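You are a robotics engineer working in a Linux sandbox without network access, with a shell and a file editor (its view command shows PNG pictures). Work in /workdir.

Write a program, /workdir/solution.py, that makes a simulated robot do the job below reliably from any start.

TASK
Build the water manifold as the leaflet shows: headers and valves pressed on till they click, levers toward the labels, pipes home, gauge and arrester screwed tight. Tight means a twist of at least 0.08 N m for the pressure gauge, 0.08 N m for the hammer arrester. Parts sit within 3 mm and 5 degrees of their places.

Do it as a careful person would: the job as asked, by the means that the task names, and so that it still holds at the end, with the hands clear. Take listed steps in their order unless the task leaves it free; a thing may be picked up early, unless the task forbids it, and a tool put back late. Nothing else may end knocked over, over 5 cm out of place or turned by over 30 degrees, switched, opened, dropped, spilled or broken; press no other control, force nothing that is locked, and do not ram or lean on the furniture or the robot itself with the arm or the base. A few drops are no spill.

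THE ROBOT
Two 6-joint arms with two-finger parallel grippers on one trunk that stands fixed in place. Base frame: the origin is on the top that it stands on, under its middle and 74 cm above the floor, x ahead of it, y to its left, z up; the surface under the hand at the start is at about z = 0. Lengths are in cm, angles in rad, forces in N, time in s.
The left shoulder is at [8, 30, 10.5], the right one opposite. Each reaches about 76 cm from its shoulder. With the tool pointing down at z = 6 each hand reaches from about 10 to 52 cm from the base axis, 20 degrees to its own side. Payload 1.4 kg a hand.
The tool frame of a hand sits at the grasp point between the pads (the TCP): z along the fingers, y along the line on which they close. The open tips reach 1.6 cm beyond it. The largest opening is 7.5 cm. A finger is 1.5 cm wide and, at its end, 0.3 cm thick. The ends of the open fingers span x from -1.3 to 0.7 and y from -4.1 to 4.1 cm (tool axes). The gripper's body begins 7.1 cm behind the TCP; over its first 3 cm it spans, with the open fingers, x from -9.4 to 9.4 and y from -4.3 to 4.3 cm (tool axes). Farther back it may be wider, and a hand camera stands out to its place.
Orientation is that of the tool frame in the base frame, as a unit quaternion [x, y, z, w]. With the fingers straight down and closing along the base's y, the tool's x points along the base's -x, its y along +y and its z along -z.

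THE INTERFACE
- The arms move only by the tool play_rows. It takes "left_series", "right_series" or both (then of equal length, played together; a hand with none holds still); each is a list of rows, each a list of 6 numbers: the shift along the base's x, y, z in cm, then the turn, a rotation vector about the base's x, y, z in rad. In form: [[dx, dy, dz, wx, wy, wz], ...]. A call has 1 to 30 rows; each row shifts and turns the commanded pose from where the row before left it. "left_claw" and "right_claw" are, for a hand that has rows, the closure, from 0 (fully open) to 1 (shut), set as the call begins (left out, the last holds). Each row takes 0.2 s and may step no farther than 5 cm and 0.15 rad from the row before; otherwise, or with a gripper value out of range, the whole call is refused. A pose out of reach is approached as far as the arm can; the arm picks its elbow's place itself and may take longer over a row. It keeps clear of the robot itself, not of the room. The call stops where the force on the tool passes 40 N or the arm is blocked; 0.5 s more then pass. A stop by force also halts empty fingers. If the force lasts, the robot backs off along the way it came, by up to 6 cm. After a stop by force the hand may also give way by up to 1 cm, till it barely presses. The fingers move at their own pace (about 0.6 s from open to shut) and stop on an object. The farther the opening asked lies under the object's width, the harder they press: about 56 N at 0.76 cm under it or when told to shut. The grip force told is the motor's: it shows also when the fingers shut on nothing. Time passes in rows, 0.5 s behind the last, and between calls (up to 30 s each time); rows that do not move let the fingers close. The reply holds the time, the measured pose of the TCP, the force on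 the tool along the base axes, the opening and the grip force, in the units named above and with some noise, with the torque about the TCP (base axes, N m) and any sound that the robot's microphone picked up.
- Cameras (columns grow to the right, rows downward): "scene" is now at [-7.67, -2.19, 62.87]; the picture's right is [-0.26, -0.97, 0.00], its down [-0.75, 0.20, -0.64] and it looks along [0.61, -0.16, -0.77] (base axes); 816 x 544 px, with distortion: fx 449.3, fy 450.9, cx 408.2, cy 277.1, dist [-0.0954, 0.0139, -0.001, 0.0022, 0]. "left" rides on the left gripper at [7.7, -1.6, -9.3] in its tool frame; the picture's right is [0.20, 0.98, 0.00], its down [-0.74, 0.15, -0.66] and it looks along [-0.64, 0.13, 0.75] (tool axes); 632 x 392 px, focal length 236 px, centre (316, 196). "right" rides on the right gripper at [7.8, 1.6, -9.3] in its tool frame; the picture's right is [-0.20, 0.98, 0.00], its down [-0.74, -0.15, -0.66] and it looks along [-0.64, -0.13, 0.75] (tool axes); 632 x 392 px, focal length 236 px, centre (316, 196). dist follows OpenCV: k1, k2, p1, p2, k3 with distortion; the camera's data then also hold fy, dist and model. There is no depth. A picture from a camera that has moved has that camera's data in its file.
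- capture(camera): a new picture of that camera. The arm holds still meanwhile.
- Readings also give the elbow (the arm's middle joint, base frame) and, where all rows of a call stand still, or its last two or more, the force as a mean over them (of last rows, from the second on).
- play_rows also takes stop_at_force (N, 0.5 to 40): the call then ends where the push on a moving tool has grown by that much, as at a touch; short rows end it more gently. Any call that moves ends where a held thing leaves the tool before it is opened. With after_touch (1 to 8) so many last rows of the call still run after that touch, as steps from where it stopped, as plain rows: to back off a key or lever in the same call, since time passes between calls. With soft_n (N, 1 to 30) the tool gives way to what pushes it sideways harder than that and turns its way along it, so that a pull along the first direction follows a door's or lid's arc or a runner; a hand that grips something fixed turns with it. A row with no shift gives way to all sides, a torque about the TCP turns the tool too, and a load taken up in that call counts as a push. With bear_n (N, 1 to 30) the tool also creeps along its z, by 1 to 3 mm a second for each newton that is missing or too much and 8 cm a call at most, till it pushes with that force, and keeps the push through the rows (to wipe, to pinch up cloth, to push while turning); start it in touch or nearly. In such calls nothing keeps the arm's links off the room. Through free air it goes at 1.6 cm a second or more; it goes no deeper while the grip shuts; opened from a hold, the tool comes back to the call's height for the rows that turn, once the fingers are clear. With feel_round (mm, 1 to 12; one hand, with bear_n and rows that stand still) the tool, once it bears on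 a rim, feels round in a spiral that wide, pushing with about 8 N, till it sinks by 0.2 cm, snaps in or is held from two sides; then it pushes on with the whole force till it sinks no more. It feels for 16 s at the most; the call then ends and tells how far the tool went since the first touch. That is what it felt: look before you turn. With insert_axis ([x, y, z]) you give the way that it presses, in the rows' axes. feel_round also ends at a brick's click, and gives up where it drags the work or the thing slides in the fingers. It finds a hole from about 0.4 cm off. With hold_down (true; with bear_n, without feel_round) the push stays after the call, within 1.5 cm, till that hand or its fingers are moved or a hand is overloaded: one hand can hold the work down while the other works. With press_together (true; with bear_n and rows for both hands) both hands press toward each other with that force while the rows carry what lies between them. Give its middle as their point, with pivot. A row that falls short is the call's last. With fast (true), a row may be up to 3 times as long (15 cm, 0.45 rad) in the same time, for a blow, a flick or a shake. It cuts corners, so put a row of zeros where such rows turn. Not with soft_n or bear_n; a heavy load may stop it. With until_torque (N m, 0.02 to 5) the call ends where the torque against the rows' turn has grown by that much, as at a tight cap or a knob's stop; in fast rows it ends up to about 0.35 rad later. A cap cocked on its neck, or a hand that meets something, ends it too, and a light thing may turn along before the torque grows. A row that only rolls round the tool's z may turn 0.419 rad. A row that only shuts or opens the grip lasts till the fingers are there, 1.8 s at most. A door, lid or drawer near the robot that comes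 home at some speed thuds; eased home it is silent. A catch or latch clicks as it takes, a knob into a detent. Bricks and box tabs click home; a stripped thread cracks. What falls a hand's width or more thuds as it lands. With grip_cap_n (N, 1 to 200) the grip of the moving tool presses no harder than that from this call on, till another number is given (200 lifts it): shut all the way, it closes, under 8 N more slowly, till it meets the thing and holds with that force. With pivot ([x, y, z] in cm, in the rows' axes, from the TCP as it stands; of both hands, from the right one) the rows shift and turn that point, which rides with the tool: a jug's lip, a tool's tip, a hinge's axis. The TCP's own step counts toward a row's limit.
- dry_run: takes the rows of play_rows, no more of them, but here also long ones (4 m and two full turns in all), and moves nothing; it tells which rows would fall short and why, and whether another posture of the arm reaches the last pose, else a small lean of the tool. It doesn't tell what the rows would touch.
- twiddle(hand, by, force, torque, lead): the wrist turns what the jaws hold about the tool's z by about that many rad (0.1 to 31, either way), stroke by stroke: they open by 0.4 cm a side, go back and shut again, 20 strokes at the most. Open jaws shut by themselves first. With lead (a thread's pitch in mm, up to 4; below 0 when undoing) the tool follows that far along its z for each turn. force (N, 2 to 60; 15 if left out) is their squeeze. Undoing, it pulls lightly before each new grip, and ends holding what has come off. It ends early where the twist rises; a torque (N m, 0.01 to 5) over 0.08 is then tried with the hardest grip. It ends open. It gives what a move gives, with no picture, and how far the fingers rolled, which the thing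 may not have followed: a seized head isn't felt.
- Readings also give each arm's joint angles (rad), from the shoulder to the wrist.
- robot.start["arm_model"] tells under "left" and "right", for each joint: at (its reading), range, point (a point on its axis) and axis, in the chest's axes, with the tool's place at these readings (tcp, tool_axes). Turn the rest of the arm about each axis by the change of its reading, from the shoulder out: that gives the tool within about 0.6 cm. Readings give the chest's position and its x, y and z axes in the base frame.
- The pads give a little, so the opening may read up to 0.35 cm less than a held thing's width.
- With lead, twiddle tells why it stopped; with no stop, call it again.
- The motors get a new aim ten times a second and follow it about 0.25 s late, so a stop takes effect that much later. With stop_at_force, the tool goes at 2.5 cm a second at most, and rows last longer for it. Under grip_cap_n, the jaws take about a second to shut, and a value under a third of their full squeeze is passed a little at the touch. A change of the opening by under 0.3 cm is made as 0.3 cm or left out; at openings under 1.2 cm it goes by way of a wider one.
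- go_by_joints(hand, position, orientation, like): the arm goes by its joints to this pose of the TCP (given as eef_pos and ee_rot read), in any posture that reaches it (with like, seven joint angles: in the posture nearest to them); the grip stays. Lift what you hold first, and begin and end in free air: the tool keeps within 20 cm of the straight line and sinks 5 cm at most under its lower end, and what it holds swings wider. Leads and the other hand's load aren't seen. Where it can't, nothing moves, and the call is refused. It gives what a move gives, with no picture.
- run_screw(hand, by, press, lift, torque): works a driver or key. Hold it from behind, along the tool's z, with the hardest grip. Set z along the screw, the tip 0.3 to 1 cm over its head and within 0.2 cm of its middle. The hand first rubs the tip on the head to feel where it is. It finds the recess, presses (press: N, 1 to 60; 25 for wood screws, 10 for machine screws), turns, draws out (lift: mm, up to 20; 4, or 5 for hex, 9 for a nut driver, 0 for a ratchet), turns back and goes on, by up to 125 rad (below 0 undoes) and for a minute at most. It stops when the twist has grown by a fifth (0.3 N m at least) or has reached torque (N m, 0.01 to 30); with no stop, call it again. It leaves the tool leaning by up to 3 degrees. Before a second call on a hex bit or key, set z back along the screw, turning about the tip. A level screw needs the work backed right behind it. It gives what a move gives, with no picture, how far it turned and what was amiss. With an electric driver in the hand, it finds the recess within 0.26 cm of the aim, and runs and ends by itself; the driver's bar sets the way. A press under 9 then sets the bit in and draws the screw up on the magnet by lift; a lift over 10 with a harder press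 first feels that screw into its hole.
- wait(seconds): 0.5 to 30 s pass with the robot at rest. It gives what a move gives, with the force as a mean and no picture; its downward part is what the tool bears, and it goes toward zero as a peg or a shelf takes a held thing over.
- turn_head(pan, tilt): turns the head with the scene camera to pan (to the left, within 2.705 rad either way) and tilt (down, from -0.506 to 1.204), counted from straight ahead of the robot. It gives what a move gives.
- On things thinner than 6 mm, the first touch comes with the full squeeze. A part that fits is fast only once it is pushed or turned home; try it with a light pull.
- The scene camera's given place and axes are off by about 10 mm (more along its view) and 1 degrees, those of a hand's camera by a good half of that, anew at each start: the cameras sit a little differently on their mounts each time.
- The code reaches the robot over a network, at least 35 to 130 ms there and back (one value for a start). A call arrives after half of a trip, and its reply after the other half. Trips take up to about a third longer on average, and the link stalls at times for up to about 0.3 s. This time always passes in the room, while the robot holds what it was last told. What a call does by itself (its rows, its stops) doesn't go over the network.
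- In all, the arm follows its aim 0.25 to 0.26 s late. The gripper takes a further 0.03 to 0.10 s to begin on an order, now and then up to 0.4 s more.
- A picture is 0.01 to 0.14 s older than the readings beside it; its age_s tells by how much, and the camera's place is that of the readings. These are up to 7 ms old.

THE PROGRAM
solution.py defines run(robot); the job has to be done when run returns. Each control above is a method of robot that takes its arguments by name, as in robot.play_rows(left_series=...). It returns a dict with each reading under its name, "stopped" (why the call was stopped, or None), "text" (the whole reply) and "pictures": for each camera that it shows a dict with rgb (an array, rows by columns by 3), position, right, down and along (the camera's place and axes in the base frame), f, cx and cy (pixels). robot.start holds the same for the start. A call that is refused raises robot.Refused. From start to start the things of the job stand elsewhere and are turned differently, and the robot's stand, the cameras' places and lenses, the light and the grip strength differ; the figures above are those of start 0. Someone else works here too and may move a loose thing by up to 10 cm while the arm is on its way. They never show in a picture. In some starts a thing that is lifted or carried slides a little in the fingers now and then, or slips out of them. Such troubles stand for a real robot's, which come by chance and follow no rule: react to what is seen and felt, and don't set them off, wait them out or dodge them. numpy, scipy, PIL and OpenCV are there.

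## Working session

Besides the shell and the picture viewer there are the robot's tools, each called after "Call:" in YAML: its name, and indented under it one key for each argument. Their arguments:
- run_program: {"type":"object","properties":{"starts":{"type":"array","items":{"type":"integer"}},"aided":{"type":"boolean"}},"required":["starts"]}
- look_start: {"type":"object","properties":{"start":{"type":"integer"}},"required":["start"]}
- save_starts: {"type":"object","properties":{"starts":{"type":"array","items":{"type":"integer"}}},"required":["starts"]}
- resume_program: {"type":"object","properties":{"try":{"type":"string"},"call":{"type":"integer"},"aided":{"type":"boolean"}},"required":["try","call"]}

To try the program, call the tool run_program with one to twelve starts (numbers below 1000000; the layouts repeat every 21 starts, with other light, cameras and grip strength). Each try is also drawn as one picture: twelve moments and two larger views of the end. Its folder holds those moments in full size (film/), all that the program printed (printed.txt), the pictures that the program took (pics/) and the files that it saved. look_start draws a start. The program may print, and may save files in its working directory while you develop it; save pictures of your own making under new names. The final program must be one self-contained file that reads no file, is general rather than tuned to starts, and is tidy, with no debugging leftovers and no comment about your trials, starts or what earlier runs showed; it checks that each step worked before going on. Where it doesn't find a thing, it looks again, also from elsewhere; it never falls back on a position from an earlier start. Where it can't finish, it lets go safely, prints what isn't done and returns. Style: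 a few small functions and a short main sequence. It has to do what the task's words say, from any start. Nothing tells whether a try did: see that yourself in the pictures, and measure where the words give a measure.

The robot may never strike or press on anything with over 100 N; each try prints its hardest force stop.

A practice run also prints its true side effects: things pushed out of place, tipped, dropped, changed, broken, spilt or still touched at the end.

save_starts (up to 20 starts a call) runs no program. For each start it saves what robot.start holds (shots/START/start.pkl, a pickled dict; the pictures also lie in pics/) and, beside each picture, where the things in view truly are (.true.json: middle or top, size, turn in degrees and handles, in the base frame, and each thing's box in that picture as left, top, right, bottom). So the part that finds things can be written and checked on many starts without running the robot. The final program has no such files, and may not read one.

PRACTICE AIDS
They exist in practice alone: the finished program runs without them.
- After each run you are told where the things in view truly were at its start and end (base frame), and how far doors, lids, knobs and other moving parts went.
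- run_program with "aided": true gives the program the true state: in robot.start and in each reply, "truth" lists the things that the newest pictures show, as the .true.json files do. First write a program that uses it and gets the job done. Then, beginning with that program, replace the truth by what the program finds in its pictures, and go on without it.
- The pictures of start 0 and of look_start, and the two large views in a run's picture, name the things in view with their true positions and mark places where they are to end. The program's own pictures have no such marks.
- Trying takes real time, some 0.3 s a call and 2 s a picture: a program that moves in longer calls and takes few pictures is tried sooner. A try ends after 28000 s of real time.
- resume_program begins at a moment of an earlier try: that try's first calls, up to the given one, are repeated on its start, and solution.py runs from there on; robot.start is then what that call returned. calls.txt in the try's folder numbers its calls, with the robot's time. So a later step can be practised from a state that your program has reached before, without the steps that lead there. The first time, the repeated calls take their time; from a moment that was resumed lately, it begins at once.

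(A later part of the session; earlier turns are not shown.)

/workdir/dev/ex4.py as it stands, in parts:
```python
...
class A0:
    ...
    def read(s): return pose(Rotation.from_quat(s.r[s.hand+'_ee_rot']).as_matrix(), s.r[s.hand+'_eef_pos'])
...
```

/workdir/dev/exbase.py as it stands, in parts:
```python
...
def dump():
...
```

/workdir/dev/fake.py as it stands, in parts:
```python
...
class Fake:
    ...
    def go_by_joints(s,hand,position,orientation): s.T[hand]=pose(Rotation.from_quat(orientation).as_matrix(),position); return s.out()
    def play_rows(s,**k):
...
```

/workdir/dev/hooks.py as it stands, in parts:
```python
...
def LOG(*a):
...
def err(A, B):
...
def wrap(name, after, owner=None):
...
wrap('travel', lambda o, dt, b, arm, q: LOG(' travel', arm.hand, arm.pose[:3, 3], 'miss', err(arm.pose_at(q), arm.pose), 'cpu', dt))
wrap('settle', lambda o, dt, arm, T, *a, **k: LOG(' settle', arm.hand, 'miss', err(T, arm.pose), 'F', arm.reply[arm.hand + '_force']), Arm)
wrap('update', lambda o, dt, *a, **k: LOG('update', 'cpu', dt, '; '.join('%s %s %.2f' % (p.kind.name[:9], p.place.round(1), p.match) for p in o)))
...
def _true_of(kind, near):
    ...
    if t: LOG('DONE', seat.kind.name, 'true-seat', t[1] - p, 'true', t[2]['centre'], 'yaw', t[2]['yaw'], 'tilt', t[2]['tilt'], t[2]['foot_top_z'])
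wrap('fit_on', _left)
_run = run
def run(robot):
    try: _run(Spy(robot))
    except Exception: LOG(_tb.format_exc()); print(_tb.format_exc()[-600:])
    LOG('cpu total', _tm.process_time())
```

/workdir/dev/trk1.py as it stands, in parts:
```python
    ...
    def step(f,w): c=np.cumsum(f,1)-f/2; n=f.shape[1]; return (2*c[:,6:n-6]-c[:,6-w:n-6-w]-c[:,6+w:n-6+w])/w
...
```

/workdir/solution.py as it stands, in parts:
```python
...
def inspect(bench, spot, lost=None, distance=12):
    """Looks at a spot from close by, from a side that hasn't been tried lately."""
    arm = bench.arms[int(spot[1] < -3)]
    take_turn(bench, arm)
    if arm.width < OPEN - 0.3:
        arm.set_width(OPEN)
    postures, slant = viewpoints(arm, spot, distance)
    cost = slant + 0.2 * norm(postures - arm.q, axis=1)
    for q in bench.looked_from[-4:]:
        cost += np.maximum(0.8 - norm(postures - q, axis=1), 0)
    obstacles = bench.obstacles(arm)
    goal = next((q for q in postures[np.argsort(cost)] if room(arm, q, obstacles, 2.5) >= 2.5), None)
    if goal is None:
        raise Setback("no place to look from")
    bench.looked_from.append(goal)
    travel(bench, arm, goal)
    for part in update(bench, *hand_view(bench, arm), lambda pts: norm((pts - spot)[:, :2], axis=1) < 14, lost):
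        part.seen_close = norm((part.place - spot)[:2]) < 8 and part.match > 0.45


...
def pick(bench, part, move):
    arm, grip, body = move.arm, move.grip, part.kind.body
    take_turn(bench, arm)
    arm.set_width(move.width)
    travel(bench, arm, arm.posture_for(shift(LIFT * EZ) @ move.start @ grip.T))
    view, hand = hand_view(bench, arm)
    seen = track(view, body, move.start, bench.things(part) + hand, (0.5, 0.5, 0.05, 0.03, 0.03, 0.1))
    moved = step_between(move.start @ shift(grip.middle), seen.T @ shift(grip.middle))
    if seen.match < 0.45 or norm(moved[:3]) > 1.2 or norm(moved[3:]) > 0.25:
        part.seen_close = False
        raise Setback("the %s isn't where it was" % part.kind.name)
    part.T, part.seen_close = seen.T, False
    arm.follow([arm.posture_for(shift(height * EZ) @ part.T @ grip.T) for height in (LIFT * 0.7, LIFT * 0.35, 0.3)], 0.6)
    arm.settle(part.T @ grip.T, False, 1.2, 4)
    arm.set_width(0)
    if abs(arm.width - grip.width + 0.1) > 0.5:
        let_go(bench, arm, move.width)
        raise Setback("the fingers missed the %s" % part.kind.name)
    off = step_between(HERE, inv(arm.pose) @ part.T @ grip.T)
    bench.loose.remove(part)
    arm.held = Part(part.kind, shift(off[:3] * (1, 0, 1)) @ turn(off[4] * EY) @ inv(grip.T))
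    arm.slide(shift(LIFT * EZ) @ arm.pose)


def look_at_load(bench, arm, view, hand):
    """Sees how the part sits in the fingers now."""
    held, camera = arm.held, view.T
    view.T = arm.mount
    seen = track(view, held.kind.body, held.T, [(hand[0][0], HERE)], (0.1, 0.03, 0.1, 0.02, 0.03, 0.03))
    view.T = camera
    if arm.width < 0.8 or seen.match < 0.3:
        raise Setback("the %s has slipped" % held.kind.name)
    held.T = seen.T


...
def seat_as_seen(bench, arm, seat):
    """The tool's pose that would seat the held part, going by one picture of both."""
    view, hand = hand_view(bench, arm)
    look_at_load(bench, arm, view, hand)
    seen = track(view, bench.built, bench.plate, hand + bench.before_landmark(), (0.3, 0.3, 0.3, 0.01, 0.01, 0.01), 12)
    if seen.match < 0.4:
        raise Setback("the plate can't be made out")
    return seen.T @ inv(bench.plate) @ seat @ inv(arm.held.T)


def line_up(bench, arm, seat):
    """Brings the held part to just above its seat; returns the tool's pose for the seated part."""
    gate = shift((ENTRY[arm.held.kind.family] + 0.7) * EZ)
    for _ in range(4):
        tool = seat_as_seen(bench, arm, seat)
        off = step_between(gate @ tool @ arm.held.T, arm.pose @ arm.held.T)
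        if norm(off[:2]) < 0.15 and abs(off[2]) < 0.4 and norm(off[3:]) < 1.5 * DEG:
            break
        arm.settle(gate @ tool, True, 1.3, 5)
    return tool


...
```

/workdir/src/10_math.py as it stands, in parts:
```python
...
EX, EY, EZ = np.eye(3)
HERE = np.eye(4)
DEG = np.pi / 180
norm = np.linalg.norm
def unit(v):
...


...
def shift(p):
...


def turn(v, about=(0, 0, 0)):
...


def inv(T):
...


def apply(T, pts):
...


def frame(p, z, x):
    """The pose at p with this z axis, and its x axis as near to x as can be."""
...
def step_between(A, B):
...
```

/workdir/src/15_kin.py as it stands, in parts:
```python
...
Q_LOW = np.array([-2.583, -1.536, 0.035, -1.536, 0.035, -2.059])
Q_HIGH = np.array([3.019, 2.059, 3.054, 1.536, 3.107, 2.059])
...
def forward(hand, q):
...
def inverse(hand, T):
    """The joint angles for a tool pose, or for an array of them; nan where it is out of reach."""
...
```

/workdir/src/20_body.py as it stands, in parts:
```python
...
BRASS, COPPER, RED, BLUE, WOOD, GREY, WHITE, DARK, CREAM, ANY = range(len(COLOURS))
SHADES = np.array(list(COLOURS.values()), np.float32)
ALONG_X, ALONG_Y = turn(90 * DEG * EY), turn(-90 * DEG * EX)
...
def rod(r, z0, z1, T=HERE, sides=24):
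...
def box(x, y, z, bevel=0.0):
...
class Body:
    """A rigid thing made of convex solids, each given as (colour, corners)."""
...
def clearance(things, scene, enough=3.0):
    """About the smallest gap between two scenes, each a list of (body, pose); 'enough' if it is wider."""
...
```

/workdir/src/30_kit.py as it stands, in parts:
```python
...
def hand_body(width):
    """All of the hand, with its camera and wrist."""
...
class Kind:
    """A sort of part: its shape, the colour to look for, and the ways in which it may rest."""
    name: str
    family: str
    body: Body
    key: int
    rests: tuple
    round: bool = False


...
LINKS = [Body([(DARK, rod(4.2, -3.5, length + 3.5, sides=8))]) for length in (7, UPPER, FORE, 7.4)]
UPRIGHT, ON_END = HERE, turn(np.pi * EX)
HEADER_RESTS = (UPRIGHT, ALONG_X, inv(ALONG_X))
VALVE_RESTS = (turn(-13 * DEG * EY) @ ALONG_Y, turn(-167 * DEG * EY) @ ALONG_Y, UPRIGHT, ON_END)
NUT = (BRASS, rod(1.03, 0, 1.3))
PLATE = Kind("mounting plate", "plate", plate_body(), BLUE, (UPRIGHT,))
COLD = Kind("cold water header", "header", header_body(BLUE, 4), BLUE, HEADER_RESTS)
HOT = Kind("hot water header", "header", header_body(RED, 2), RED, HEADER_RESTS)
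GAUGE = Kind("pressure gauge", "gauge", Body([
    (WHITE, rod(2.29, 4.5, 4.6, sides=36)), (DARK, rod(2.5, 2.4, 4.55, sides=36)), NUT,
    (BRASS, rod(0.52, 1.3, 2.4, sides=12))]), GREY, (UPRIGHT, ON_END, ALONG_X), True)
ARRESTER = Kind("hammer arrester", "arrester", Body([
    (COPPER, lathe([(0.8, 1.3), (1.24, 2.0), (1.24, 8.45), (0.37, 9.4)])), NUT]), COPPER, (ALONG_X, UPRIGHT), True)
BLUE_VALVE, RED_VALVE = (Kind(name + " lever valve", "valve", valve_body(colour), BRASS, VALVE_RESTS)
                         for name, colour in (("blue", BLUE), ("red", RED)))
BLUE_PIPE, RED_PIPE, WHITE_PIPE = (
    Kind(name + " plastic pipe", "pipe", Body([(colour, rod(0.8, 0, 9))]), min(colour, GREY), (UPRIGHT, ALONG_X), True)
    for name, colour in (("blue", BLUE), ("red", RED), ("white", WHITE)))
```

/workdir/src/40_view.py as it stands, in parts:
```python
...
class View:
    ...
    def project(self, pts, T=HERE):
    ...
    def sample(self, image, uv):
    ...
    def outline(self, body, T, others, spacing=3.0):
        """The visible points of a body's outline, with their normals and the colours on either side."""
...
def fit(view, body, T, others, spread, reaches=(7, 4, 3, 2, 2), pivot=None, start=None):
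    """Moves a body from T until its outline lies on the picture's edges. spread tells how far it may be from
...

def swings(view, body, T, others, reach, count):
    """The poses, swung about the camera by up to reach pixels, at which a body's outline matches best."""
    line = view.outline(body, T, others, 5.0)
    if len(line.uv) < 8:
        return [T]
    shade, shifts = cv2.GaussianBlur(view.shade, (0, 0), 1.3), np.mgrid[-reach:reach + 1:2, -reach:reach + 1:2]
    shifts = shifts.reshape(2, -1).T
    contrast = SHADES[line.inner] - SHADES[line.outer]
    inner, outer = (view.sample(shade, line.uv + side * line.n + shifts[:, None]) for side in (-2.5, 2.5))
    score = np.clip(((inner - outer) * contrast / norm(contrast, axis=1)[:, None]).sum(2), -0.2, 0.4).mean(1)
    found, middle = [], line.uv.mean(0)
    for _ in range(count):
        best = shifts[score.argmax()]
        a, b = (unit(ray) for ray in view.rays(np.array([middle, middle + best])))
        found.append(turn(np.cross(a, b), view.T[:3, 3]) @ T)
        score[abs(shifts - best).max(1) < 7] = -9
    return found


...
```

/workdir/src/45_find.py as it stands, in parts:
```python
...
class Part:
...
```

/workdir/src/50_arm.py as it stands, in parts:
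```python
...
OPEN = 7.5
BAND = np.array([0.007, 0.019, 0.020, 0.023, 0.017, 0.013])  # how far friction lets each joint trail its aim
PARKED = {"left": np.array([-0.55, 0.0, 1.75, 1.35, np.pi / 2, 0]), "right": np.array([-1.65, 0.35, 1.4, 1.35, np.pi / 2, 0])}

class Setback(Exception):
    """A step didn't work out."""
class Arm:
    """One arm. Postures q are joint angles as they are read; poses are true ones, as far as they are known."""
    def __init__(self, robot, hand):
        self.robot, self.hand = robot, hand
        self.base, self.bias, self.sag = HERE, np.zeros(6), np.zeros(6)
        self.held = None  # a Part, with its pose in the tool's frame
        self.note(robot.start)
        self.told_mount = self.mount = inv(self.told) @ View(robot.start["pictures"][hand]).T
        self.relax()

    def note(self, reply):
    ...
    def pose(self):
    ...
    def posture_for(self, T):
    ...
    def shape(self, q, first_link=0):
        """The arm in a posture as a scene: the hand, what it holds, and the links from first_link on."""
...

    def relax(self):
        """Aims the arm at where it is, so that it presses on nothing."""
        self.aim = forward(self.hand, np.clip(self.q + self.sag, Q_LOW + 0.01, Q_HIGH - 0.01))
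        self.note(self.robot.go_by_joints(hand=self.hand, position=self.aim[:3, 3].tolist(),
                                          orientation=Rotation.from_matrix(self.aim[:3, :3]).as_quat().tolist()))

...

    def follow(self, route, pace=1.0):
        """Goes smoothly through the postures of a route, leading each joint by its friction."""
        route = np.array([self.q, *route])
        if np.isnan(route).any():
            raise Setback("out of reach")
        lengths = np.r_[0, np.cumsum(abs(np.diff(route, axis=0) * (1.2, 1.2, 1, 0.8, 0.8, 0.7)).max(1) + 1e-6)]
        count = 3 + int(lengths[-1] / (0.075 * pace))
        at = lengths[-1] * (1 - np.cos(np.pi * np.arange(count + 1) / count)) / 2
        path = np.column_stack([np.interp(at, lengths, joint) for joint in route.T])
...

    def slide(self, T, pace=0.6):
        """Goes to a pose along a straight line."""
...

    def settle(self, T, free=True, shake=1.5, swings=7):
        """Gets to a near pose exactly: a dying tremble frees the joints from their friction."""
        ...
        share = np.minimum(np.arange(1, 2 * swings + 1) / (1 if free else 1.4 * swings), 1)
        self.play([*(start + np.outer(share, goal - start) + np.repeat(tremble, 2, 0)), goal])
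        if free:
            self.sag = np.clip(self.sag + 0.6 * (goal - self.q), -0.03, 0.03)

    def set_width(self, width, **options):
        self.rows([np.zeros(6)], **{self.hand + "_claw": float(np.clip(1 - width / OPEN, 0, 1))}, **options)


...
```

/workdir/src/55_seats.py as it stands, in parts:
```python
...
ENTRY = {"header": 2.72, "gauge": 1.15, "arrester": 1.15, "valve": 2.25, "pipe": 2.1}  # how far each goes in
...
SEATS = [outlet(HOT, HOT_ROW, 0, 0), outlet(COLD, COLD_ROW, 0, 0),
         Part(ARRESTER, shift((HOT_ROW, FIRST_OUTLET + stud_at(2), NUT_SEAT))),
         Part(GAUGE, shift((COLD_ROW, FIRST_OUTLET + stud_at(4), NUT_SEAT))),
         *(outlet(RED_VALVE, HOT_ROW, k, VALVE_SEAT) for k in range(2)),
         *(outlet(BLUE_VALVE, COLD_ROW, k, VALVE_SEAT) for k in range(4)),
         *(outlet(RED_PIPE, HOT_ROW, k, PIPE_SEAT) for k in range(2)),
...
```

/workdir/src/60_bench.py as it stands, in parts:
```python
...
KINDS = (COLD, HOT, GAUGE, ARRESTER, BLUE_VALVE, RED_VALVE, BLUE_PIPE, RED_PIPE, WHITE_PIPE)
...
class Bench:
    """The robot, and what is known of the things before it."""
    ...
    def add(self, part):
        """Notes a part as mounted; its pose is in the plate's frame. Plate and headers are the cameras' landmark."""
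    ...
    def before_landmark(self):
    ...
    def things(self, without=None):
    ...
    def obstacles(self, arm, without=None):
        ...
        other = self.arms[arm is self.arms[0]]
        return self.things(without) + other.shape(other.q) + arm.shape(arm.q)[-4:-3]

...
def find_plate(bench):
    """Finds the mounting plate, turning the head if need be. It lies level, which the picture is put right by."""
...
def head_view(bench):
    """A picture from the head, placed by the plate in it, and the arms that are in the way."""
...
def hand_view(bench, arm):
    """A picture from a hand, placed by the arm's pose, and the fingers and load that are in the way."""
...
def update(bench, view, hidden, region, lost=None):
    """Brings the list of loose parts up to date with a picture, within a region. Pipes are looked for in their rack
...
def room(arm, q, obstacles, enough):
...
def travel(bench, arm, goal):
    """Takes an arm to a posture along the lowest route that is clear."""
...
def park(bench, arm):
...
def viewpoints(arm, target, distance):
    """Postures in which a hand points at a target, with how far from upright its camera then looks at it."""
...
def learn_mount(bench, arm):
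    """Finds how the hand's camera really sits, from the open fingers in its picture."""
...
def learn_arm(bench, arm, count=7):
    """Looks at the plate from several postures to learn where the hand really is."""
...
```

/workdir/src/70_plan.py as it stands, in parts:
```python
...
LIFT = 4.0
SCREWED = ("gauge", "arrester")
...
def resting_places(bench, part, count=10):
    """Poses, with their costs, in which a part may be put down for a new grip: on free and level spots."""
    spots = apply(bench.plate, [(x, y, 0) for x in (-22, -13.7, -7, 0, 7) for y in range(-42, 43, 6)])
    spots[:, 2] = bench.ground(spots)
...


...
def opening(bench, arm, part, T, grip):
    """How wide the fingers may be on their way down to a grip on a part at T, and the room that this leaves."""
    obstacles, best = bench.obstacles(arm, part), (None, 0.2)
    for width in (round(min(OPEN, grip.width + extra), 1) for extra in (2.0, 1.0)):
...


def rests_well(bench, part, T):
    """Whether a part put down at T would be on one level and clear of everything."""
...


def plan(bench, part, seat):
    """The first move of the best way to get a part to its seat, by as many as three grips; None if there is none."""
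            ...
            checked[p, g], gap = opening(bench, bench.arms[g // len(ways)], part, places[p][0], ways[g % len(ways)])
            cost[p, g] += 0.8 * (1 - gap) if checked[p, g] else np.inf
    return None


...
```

```bash
cd /workdir; python3 - <<'E'
import re
def sub(f,a,b,n=1):
    s=open(f).read(); assert a in s,(f,a); open(f,'w').write(s.replace(a,b) if n==0 else s.replace(a,b,n))
# ---- tracking with hypotheses
s=open('src/40_view.py').read(); s=s[:s.index('def swings(')]
s+='''def likeliest(view, body, T, others, moves, count=3):
    """The few of these moves of a body that bring its outline onto the picture's edges best."""
    line = view.outline(body, T, others, 5.0)
    if len(line.uv) < 8:
        return []
    uv = view.project(apply(T, line.pts) @ moves[:, :3, :3].transpose(0, 2, 1) + moves[:, None, :3, 3])
    shade, contrast = cv2.GaussianBlur(view.shade, (0, 0), 1.3), SHADES[line.inner] - SHADES[line.outer]
    inner, outer = (view.sample(shade, uv + side * line.n) for side in (-2.5, 2.5))
    score = np.clip(((inner - outer) * contrast / norm(contrast, axis=1)[:, None]).sum(2), -0.2, 0.4).mean(1)
    found = []
    for _ in range(count):
        found.append(score.argmax())
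        score[norm(uv - uv[found[-1]], axis=2).mean(1) < 7] = -9
    return [moves[k] @ T for k in found]


def track(view, body, T, others, spread, reach=20):
    """Like fit, for a body that may be as many as reach pixels from where it is expected in the picture."""
    eye, ray = view.T[:3, 3], unit(apply(T, body.mid) - view.T[:3, 3])
    steps = np.arange(-reach, reach + 1, 2) / view.focal[0]
    swings = np.array([turn(frame(eye, ray, view.T[:3, 0])[:3, :2] @ v, eye) for v in product(steps, steps)])
    fits = [fit(view, body, T, others, spread, start=start) for start in [T] + likeliest(view, body, T, others, swings)]
    return max(fits, key=lambda f: f.match * min(f.count, 40))


'''
open('src/40_view.py','w').write(s)

# ---- arm
f='src/50_arm.py'
sub(f,'PARKED =','STIFFNESS = np.array([8000, 8000, 8000, 1000, 1000, 1000])  # N cm a rad\nPARKED =')
s=open(f).read(); a=s.index('    def relax(self):'); b=s.index('    def follow(')
s=s[:a]+'''    def aim_for(self, q, push=0.0):
        """The command that keeps the soft joints in a posture, bearing the load and pushing down with a force."""
        weight, centre = (self.held.kind.weight, self.held.place) if self.held else (0.0, np.zeros(3))
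        work = [forward(self.hand, q + e)[2] @ np.r_[weight * centre, weight - push] for e in 1e-4 * np.eye(7, 6)]
        lead = (np.array(work[:6]) - work[6]) / 1e-4 / STIFFNESS
        return forward(self.hand, np.clip(q + lead + self.sag, Q_LOW + 0.01, Q_HIGH - 0.01))

    def relax(self):
        """Aims the arm afresh at where it is, so that it presses on nothing."""
        self.aim = self.aim_for(self.q)
        self.note(self.robot.go_by_joints(hand=self.hand, position=self.aim[:3, 3].tolist(),
                                          orientation=Rotation.from_matrix(self.aim[:3, :3]).as_quat().tolist()))

    def rows(self, rows, **options):
        self.note(self.robot.play_rows(**{self.hand + "_series": np.asarray(rows, float).tolist()}, **options))
        self.heard += [line for line in self.reply["text"].splitlines() if line.startswith("heard")]
        return self.reply["stopped"] or "out of reach" in self.reply["text"] and "the arm is out of reach"

    def play(self, postures, push=0.0):
        """Aims at these postures one after the other."""
        rows = []
        for q in postures:
            T = self.aim_for(q, push)
            step, self.aim = step_between(self.aim, T), T
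            count = 1 + int(max(norm(step[:3]) / 4.8, norm(step[3:]) / 0.145))
            rows += [step / count] * count
        for k in range(0, len(rows), 30):
            stopped = self.rows(rows[k:k + 30])
            if stopped:
                self.relax()
                raise Setback(stopped)

'''+s[b:]
s=s.replace("self.held = None  # a Part, with its pose in the tool's frame","self.held, self.heard = None, []  # held is a Part, with its pose in the tool's frame")
s=s.replace("def settle(self, T, free=True, shake=1.5, swings=7):","def settle(self, T, free=True, shake=1.5, swings=7, push=0.0):").replace("np.repeat(tremble, 2, 0)), goal])","np.repeat(tremble, 2, 0)), goal], push)")
s=s.replace("self.sag + 0.6 * (goal - self.q), -0.03, 0.03)","self.sag + 0.7 * (goal - self.q), -0.05, 0.05)")
s=s.replace('''    def set_width(''','''    def hold(self, part):
        self.held, self.sag = part, np.zeros(6)

    def set_width(''')
open(f,'w').write(s)

f='src/30_kit.py'
sub(f,"    rests: tuple\n","    rests: tuple\n    weight: float\n")
sub(f,'BLUE, (UPRIGHT,))','BLUE, (UPRIGHT,), 0)')
sub(f,'BLUE, HEADER_RESTS)','BLUE, HEADER_RESTS, 6.5)'); sub(f,'RED, HEADER_RESTS)','RED, HEADER_RESTS, 4.5)')
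sub(f,'ALONG_X), True)\nARR','ALONG_X), 1.0, True)\nARR'); sub(f,'(ALONG_X, UPRIGHT), True)','(ALONG_X, UPRIGHT), 1.0, True)')
sub(f,'BRASS, VALVE_RESTS)','BRASS, VALVE_RESTS, 1.0)'); sub(f,'(UPRIGHT, ALONG_X), True)','(UPRIGHT, ALONG_X), 0.1, True)')
sub(f,'UPRIGHT, ON_END =','''TRUNK = [(Body([(DARK, solid)]), HERE) for solid in (
    rod(3, 0, 60, shift((-3, 0, 0)), 8), box((-6, 7), (-25, 25), (0, 3)),
    *(rod(6, 0, 8, shift((6, y, 0)), 12) for y in (-30, 30)))]
UPRIGHT, ON_END =''')
f='src/60_bench.py'
sub(f,"return self.things(without) + other.shape(other.q) + arm.shape(arm.q)[-4:-3]","return self.things(without) + other.shape(other.q) + TRUNK")
f='src/70_plan.py'
sub(f,"obstacles, best = bench.obstacles(arm, part), (None, 0.2)","obstacles, best = bench.things(part), (None, 0.2)")
sub(f,"            cost[p, g] += 0.8 * (1 - gap) if checked[p, g] else np.inf","""            cramp = 3.5 - elbow_room(bench.arms[g // len(ways)], places[p][0] @ ways[g % len(ways)].T)
            cost[p, g] += 0.8 * (1 - gap) + 0.3 * cramp ** 2 if checked[p, g] and cramp < 3.5 else np.inf""")
sub(f,"def rests_well(",'''def elbow_room(arm, T):
    """How far a hand at T keeps from the robot's trunk and from its own upper arm."""
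    return clearance([(hand_body(OPEN), T)], TRUNK + arm.shape(arm.posture_for(T))[-3:-2], 3.5)


def rests_well(''')
sub(f,"for x in (-22, -13.7, -7, 0, 7)","for x in (-13.7, -7, 0, 7)")
E
cat > src/80_steps.py <<'E'
# ---------------------------------------------------------------- looking for parts

def anywhere(pts):
    return np.ones(len(pts), bool)


def take_turn(bench, arm):
    park(bench, bench.arms[arm is bench.arms[0]])


def survey(bench, lost=None):
    for arm in bench.arms:
        park(bench, arm)
    update(bench, *head_view(bench), anywhere, lost)


def inspect(bench, spot, lost=None, distance=12):
    """Looks at a spot from close by, from a side that hasn't been tried lately."""
    arm = bench.arms[int(spot[1] < -3)]
    take_turn(bench, arm)
    if arm.width < OPEN - 0.3:
        arm.set_width(OPEN)
    postures, slant = viewpoints(arm, spot, distance)
    cost = slant + 0.2 * norm(postures - arm.q, axis=1)
    for q in bench.looked_from[-4:]:
        cost += np.maximum(0.8 - norm(postures - q, axis=1), 0)
    obstacles = bench.obstacles(arm)
    goal = next((q for q in postures[np.argsort(cost)] if room(arm, q, obstacles, 2.5) >= 2.5), None)
    if goal is None:
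        raise Setback("no place to look from")
    bench.looked_from.append(goal)
    travel(bench, arm, goal)
    for part in update(bench, *hand_view(bench, arm), lambda pts: norm((pts - spot)[:, :2], axis=1) < 14, lost):
        part.seen_close = norm((part.place - spot)[:2]) < 8 and part.match > 0.45


# ---------------------------------------------------------------- handling parts

SLIPS = np.array([shift((x, 0, z)) @ turn(a * DEG * EY) for x, z, a in product(
    np.arange(-1.2, 1.3, 0.2), np.arange(-1.2, 1.7, 0.2), range(-21, 22, 3))])


def pick(bench, part, move):
    arm, grip, body = move.arm, move.grip, part.kind.body
    take_turn(bench, arm)
    arm.set_width(move.width)
    travel(bench, arm, arm.posture_for(shift(LIFT * EZ) @ move.start @ grip.T))
    view, hand = hand_view(bench, arm)
    seen = track(view, body, move.start, bench.things(part) + hand, (0.5, 0.5, 0.05, 0.03, 0.03, 0.1))
    moved = step_between(move.start @ shift(grip.middle), seen.T @ shift(grip.middle))
    if seen.match < 0.45 or norm(moved[:3]) > 1.2 or norm(moved[3:]) > 0.25:
        part.seen_close = False
        raise Setback("the %s isn't where it was" % part.kind.name)
    part.T, part.seen_close = seen.T, False
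    arm.follow([arm.posture_for(shift(height * EZ) @ part.T @ grip.T) for height in (LIFT * 0.7, LIFT * 0.35, 0.3)], 0.6)
    arm.settle(part.T @ grip.T, False, 1.2, 4)
    arm.set_width(0)
    if abs(arm.width - grip.width + 0.1) > 0.5:
        let_go(bench, arm, move.width)
        raise Setback("the fingers missed the %s" % part.kind.name)
    off = step_between(HERE, inv(arm.pose) @ part.T @ grip.T)
    bench.loose.remove(part)
    arm.hold(Part(part.kind, shift(off[:3] * (1, 0, 1)) @ turn(off[4] * EY) @ inv(grip.T)))
    arm.slide(shift(LIFT * EZ) @ arm.pose)


def look_at_load(bench, arm, view, hand):
    """Sees how the part sits in the fingers now; it may have slid and turned between the pads."""
    held, camera, fingers = arm.held, view.T, [(hand[0][0], HERE)]
    view.T = arm.mount
    fits = [fit(view, held.kind.body, T, fingers, (0.15, 0.03, 0.15, 0.015, 0.025, 0.03), pivot=np.zeros(3))
            for T in [held.T] + likeliest(view, held.kind.body, held.T, fingers, SLIPS)]
    seen = max(fits, key=lambda f: f.match + 0.08 * (f is fits[0]))
    LOG("   load", [round(float(f.match), 2) for f in fits], seen.count, err(held.T, seen.T))
    view.T = camera
    if arm.width < 0.8 or seen.match < 0.25:
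        raise Setback("the %s has slipped" % held.kind.name)
    held.T = seen.T


def let_go(bench, arm, width):
    arm.hold(None)
    arm.play([arm.q])
    arm.set_width(width)
    above = np.clip(arm.posture_for(shift(LIFT * EZ) @ arm.pose), Q_LOW, Q_HIGH)
    arm.follow([arm.posture_for(shift(k * LIFT * EZ) @ arm.pose) for k in (0.3, 0.6)] + [above], 0.6)


def put_down(bench, arm, move):
    travel(bench, arm, arm.posture_for(shift(LIFT * EZ) @ move.goal @ move.grip.T))
    look_at_load(bench, arm, *hand_view(bench, arm))
    tool = move.goal @ inv(arm.held.T)
    arm.slide(shift(0.8 * EZ) @ tool)
    arm.settle(shift(-0.2 * EZ) @ tool, False, 1.2, 5, 1.0)
    bench.loose.append(Part(arm.held.kind, move.goal, seen_close=True))
    let_go(bench, arm, move.release)


def seat_as_seen(bench, arm, seat):
    """The tool's pose that would seat the held part, going by one picture of both."""
    view, hand = hand_view(bench, arm)
    look_at_load(bench, arm, view, hand)
    hand[1] = arm.shape(arm.q)[1]
    seen = track(view, bench.built, bench.plate, hand + bench.before_landmark(), (0.3, 0.3, 0.3, 0.01, 0.01, 0.01), 12)
    if seen.match < 0.4:
        raise Setback("the plate can't be made out")
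    return seen.T @ inv(bench.plate) @ seat @ inv(arm.held.T)


def misfit(arm, tool):
    """How far the held part is from where it would be with the tool at a pose."""
    return step_between(tool @ arm.held.T, arm.pose @ arm.held.T)


def line_up(bench, arm, seat):
    """Brings the held part to just above its seat; returns the tool's pose for the seated part."""
    gate = shift((ENTRY[arm.held.kind.family] + 0.5) * EZ)
    for _ in range(5):
        tool = seat_as_seen(bench, arm, seat)
        off = misfit(arm, gate @ tool)
        LOG("  lineup", off[:3], off[3:] / DEG, "sag", arm.sag / DEG)
        if norm(off[:2]) < 0.1 and abs(off[2]) < 0.3 and norm(off[3:]) < 1.5 * DEG:
            break
        arm.settle(gate @ tool, True, 1.3, 5)
    return tool


def press_home(bench, arm, tool):
    arm.heard = []
    for push in (5, 10, 15, 20, 25, 30, 34):
        arm.settle(arm.pose if push > 5 else tool, False, 1.0, 2, push)
        LOG("  press", push, misfit(arm, tool)[:3], misfit(arm, tool)[3:] / DEG, arm.reply[arm.hand + "_force"], arm.width)
        if arm.heard:
            break
    arm.play([arm.q])
    LOG("  unloaded", misfit(arm, tool)[:3], misfit(arm, tool)[3:] / DEG, arm.reply[arm.hand + "_force"], arm.width)
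    if not arm.heard:
        hand_view(bench, arm)
        raise Setback("no click")


def screw_home(bench, arm, tool):
    for _ in range(4):
        arm.note(bench.robot.twiddle(hand=arm.hand, by=6, force=15, torque=0.2, lead=1.5))
        LOG("  twiddle", misfit(arm, tool)[:3], misfit(arm, tool)[3:] / DEG, arm.reply[arm.hand + "_force"], arm.width, arm.reply["stopped"])
        hand_view(bench, arm)
        LOG("   true", _true_of(arm.held.kind, arm.pose[:3, 3])[2])
    arm.relax()


def fit_on(bench, arm, move, seat):
    travel(bench, arm, arm.posture_for(shift(LIFT * EZ) @ move.goal @ move.grip.T))
    tool = line_up(bench, arm, move.goal)
    entry = ENTRY[seat.kind.family]
    for height in (entry - 0.6, 0):
        arm.settle(shift(height * EZ) @ tool, False, 1.2, 5, 1.0)
        LOG("  down", height, misfit(arm, tool)[:3], misfit(arm, tool)[3:] / DEG, arm.reply[arm.hand + "_force"])
    seat_as_seen(bench, arm, move.goal)
    (screw_home if seat.kind.family in SCREWED else press_home)(bench, arm, tool)
    bench.add(seat)
    let_go(bench, arm, move.release)
    hand_view(bench, arm)


E
cat > src/90_main.py <<'E'
# ---------------------------------------------------------------- the job

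def advance(bench, seat):
    """Does the next thing toward filling a seat."""
    for part in sorted((p for p in bench.loose if p.kind is seat.kind), key=lambda p: (not p.seen_close, -p.T[2, 2] ** 2)):
        if not part.seen_close:
            return inspect(bench, part.place)
        move = plan(bench, part, seat)
        if move:
            pick(bench, part, move)
            return fit_on(bench, move.arm, move, seat) if move.final else put_down(bench, move.arm, move)
    raise Setback("no %s can be gripped" % seat.kind.name)


def prepare(robot):
    bench = Bench(robot)
    find_plate(bench)
    update(bench, *head_view(bench), anywhere)
    for arm in bench.arms:
        learn_mount(bench, arm)
    survey(bench)
    for arm in bench.arms:
        take_turn(bench, arm)
        learn_arm(bench, arm)
    return bench


def run(robot):
    bench = prepare(robot)
    for seat in SEATS:
        for _ in range(10):
            if seat in bench.mounted:
                break
            try:
                advance(bench, seat)
            except Setback as trouble:
                print(trouble)
                LOG("SETBACK", trouble)
                if any(arm.held for arm in bench.arms) or "gripped" in str(trouble):
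                    return
        else:
            return
E
python3 - <<'E'
s=open('/workdir/dev/hooks.py').read()
s=s.replace("wrap('fit_on', _left)","""wrap('fit_on', _left)
def _ck(o, dt, b, *a):
    if any(x.held for x in b.arms): return
    _pk.dump(dict(plate=b.plate, mounted=[SEATS.index(p) for p in b.mounted], loose=[(p.kind.name, p.T, p.match, p.seen_close) for p in b.loose], pic=_S.pic, calls=_S.calls,
        arms=[{k: v for k, v in vars(x).items() if k not in ('robot', 'reply')} for x in b.arms], rest={k: v for k, v in vars(b).items() if k not in ('robot', 'arms', 'plate', 'built', 'mounted', 'loose')}), open('ck%d.pkl' % _S.calls, 'wb')); LOG('CK', _S.calls)
wrap('advance', _ck)
_prepare = prepare
def prepare(robot):
    if robot.start['time'] < 1:
        b = _prepare(robot); _ck(0, 0, b); return b
    c = [d for f in open('/workdir/dev/resume.txt').read().split() for d in [_pk.load(open('/workdir/runs/' + f, 'rb'))]]
    d = min(c, key=lambda d: sum(norm(a['told'][:3, 3] - robot.start[a['hand'] + '_eef_pos']) for a in d['arms']))
    b = _S.bench = Bench.__new__(Bench); vars(b).update(d['rest']); b.robot, b.plate, b.mounted, b.arms, b.built = robot, d['plate'], [], [], PLATE.body
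    _S.calls, _S.pic = d['calls'], d['pic']
    for k in d['mounted']: b.add(SEATS[k])
    b.loose = [Part([k for k in KINDS if k.name == n][0], *r) for n, *r in d['loose']]
    for a in d['arms']: x = Arm.__new__(Arm); vars(x).update(a); x.robot = robot; x.note(robot.start); b.arms.append(x)
    return b""")
s=s.replace("wrap('settle', lambda o, dt, arm, T, *a, **k: LOG(' settle', arm.hand, 'miss', err(T, arm.pose), 'F', arm.reply[arm.hand + '_force']), Arm)",
"""def _wt(arm):
    if not arm.held: return 0.0
    q = arm.q; a0 = inverse(arm.hand, arm.aim_for(q)) - arm.sag - q
    return float((inverse(arm.hand, arm.aim) - q)[:4] * STIFFNESS[:4] / BAND[:4] ** 2 / STIFFNESS[:4] @ a0[:4] / (a0[:4] / BAND[:4] ** 2 @ a0[:4]) * arm.held.kind.weight)
wrap('settle', lambda o, dt, arm, T, *a, **k: LOG(' settle', arm.hand, 'miss', err(T, arm.pose), 'F', arm.reply[arm.hand + '_force'], 'wt', _wt(arm)), Arm)""")
open('/workdir/dev/hooks.py','w').write(s)
E
dev/build.sh dev/hooks.py; timeout 200 python3 dev/fake.py 1 2>&1 | tail
```

```text
1454 solution.py
Traceback (most recent call last):
  File "<string>", line 1452, in run
  File "<string>", line 1359, in run
  File "<string>", line 1441, in prepare
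  File "<string>", line 1354, in prepare
  File "<string>", line 995, in learn_arm
Setback: the left hand's camera can't make out the plate
```

Call:
run_program:
  starts: [0,1,3]
  aided: true

```text
start 0: the program ran to its end; ended at 136 s after 57 calls; force stops 0; side effects: pipe hot is still touched; picture: runs/013_start0/film.png
truly, at the start (base frame, cm): blue plastic pipe middle [40.8, -35.0, 5.4], turned -90.0 degrees; blue plastic pipe middle [40.8, -41.0, 5.4], turned -90.0 degrees; blue plastic pipe middle [40.8, -47.0, 5.4], turned -90.0 degrees; white plastic pipe middle [47.8, -35.0, 5.4], turned -90.0 degrees; red plastic pipe middle [47.8, -41.0, 5.4], turned -90.0 degrees; red plastic pipe middle [47.8, -47.0, 5.4], turned -90.0 degrees; cold water header middle [36.1, 13.5, 3.7], turned 0.0 degrees; pressure gauge middle [22.3, 29.5, 3.2], turned -96.0 degrees; blue lever valve middle [21.6, -54.6, 1.7], turned -124.0 degrees; blue lever valve middle [16.9, -18.8, 1.6], turned -99.0 degrees; blue lever valve middle [14.7, -55.0, 1.1], turned 141.0 degrees; blue lever valve middle [31.3, -34.0, 4.3], turned -90.0 degrees; hot water header middle [36.1, 20.5, 3.7], turned 0.0 degrees; hammer arrester middle [40.2, 27.1, 2.2], turned -16.0 degrees; red lever valve middle [40.3, -55.6, 1.7], turned -135.0 degrees; red lever valve middle [34.4, -41.4, 2.0], turned -19.0 degrees
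truly, at the end (base frame, cm): blue plastic pipe middle [40.8, -35.0, 5.4], turned -90.0 degrees; blue plastic pipe middle [40.8, -41.0, 5.4], turned -90.0 degrees; blue plastic pipe middle [40.8, -47.0, 5.4], turned -90.0 degrees; white plastic pipe middle [47.8, -35.0, 5.4], turned -90.0 degrees; red plastic pipe middle [47.8, -41.0, 5.4], turned -90.0 degrees; red plastic pipe middle [47.8, -47.0, 5.4], turned -90.0 degrees; cold water header middle [36.1, 13.5, 3.7], turned 0.0 degrees; blue lever valve middle [21.6, -54.6, 1.7], turned -124.0 degrees; blue lever valve middle [16.9, -18.8, 1.6], turned -99.0 degrees; blue lever valve middle [14.7, -55.0, 1.1], turned 141.0 degrees; blue lever valve middle [31.3, -34.0, 4.3], turned -90.0 degrees; hot water header middle [42.8, -3.5, 7.0], turned -90.0 degrees; red lever valve middle [40.3, -55.6, 1.7], turned -135.0 degrees; red lever valve middle [34.4, -41.4, 2.0], turned -19.0 degrees; manifold mounting plate middle [36.3, -10.0, 2.7], turned -90.0 degrees; plumbing parts board middle [36.3, -10.0, 1.4], turned -90.0 degrees
out of reach

start 1: the program ran to its end; ended at 1002 s after 308 calls; force stops 0; side effects: none; picture: runs/013_start1/film.png
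truly, at the start (base frame, cm): blue plastic pipe middle [40.8, -35.0, 5.4], turned -90.0 degrees; blue plastic pipe middle [40.8, -41.0, 5.4], turned -90.0 degrees; blue plastic pipe middle [40.8, -47.0, 5.4], turned -90.0 degrees; white plastic pipe middle [47.8, -35.0, 5.4], turned -90.0 degrees; red plastic pipe middle [47.8, -41.0, 5.4], turned -90.0 degrees; red plastic pipe middle [47.8, -47.0, 5.4], turned -90.0 degrees; cold water header middle [36.1, 13.5, 3.7], turned 0.0 degrees; pressure gauge middle [23.2, 28.1, 3.2], turned 112.0 degrees; blue lever valve middle [14.5, -53.8, 1.1], turned -149.0 degrees; blue lever valve middle [14.4, -19.5, 1.1], turned -106.0 degrees; blue lever valve middle [24.8, -50.6, 2.0], turned 62.0 degrees; blue lever valve middle [47.4, -30.9, 2.0], turned -87.0 degrees; hot water header middle [36.1, 20.5, 3.7], turned 0.0 degrees; hammer arrester middle [47.3, 31.3, 2.2], turned -50.0 degrees; red lever valve middle [33.8, -42.4, 2.0], turned 133.0 degrees; red lever valve middle [47.1, -57.5, 1.3], turned -42.0 degrees
truly, at the end (base frame, cm): blue plastic pipe middle [40.8, -35.0, 5.4], turned -90.0 degrees; blue plastic pipe middle [40.8, -41.0, 5.4], turned -90.0 degrees; blue plastic pipe middle [40.8, -47.0, 5.4], turned -90.0 degrees; white plastic pipe middle [47.8, -35.0, 5.4], turned -90.0 degrees; red plastic pipe middle [47.8, -41.0, 5.4], turned -90.0 degrees; red plastic pipe middle [47.8, -47.0, 5.4], turned -90.0 degrees; cold water header middle [32.8, -9.5, 4.6], turned -90.0 degrees; pressure gauge middle [32.8, -24.0, 7.9], turned 143.0 degrees; blue lever valve middle [14.4, -19.6, 1.1], turned -106.0 degrees; blue lever valve middle [24.8, -50.6, 2.0], turned 62.0 degrees; blue lever valve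 middle [47.4, -30.9, 2.0], turned -87.0 degrees; hot water header middle [42.8, -4.0, 4.6], turned -90.0 degrees; hammer arrester middle [42.8, -13.0, 10.3], turned 110.0 degrees; red lever valve middle [42.3, -1.1, 8.6], turned -91.0 degrees; red lever valve middle [47.1, -57.5, 1.3], turned -42.0 degrees; manifold mounting plate middle [36.3, -10.0, 2.7], turned -90.0 degrees
the cold water header isn't where it was
no red lever valve can be gripped

start 3: the program ran to its end; ended at 81 s after 32 calls; force stops 0; side effects: none; picture: runs/013_start3/film.png
truly, at the start (base frame, cm): blue plastic pipe middle [40.8, -35.0, 5.4], turned -90.0 degrees; blue plastic pipe middle [40.8, -41.0, 5.4], turned -90.0 degrees; blue plastic pipe middle [40.8, -47.0, 5.4], turned -90.0 degrees; white plastic pipe middle [47.8, -35.0, 5.4], turned -90.0 degrees; red plastic pipe middle [47.8, -41.0, 5.4], turned -90.0 degrees; red plastic pipe middle [47.8, -47.0, 5.4], turned -90.0 degrees; cold water header middle [36.1, 13.5, 3.7], turned 0.0 degrees; pressure gauge middle [26.8, 30.9, 3.2], turned 108.0 degrees; blue lever valve middle [29.4, -47.4, 2.0], turned 3.0 degrees; blue lever valve middle [23.8, -43.9, 2.0], turned 126.0 degrees; blue lever valve middle [24.8, -58.5, 1.1], turned -117.0 degrees; blue lever valve middle [50.0, -23.7, 2.0], turned -164.0 degrees; hot water header middle [36.1, 20.5, 3.7], turned 0.0 degrees; hammer arrester middle [51.1, 23.0, 2.1], turned -129.0 degrees; red lever valve middle [46.9, -56.2, 1.6], turned -156.0 degrees; red lever valve middle [35.6, -41.3, 2.0], turned 174.0 degrees
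truly, at the end (base frame, cm): blue plastic pipe middle [40.8, -35.0, 5.4], turned -90.0 degrees; blue plastic pipe middle [40.8, -41.0, 5.4], turned -90.0 degrees; blue plastic pipe middle [40.8, -47.0, 5.4], turned -90.0 degrees; white plastic pipe middle [47.8, -35.0, 5.4], turned -90.0 degrees; red plastic pipe middle [47.8, -41.0, 5.4], turned -90.0 degrees; red plastic pipe middle [47.8, -47.0, 5.4], turned -90.0 degrees; cold water header middle [36.1, 13.5, 3.7], turned 0.0 degrees; pressure gauge middle [26.8, 30.9, 3.2], turned 108.0 degrees; blue lever valve middle [29.4, -47.4, 2.0], turned 3.0 degrees; blue lever valve middle [23.8, -43.9, 2.0], turned 126.0 degrees; blue lever valve middle [50.0, -23.7, 2.0], turned -164.0 degrees; hot water header middle [36.1, 20.5, 3.7], turned 0.0 degrees; hammer arrester middle [51.1, 23.0, 2.1], turned -129.0 degrees; red lever valve middle [46.9, -56.2, 1.6], turned -156.0 degrees; red lever valve middle [35.6, -41.3, 2.0], turned 174.0 degrees; plumbing parts board middle [36.3, -10.0, 1.4], turned -90.0 degrees
bench, arm, goal)
    ~~~~~~^^^^^^^^^^^^^^^^^^
  File "solution.py", line 1395, in g
    t0 = _tm.process_time(); out = f(*a, **k); after(out, _tm.process_time() - t0, *a, **k); return out
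                                   ~^^^^^^^^^
  File "solution.py", line 954, in travel
    arm.follow(best[1:])
    ~~~~~~~~~~^^^^^^^^^^
  File "solution.py", line 736, in follow
    self.play(path[1:] + 0.9 * BAND * np.tanh(way / 0.006))
    ~~~~~~~~~^^^^^^^^^^^^^^^^^^^^^^^^^^^^^^^^^^^^^^^^^^^^^^
  File "solution.py", line 724, in play
    raise Setback(stopped)
<run_path>.Setback: the arm is out of reach
```

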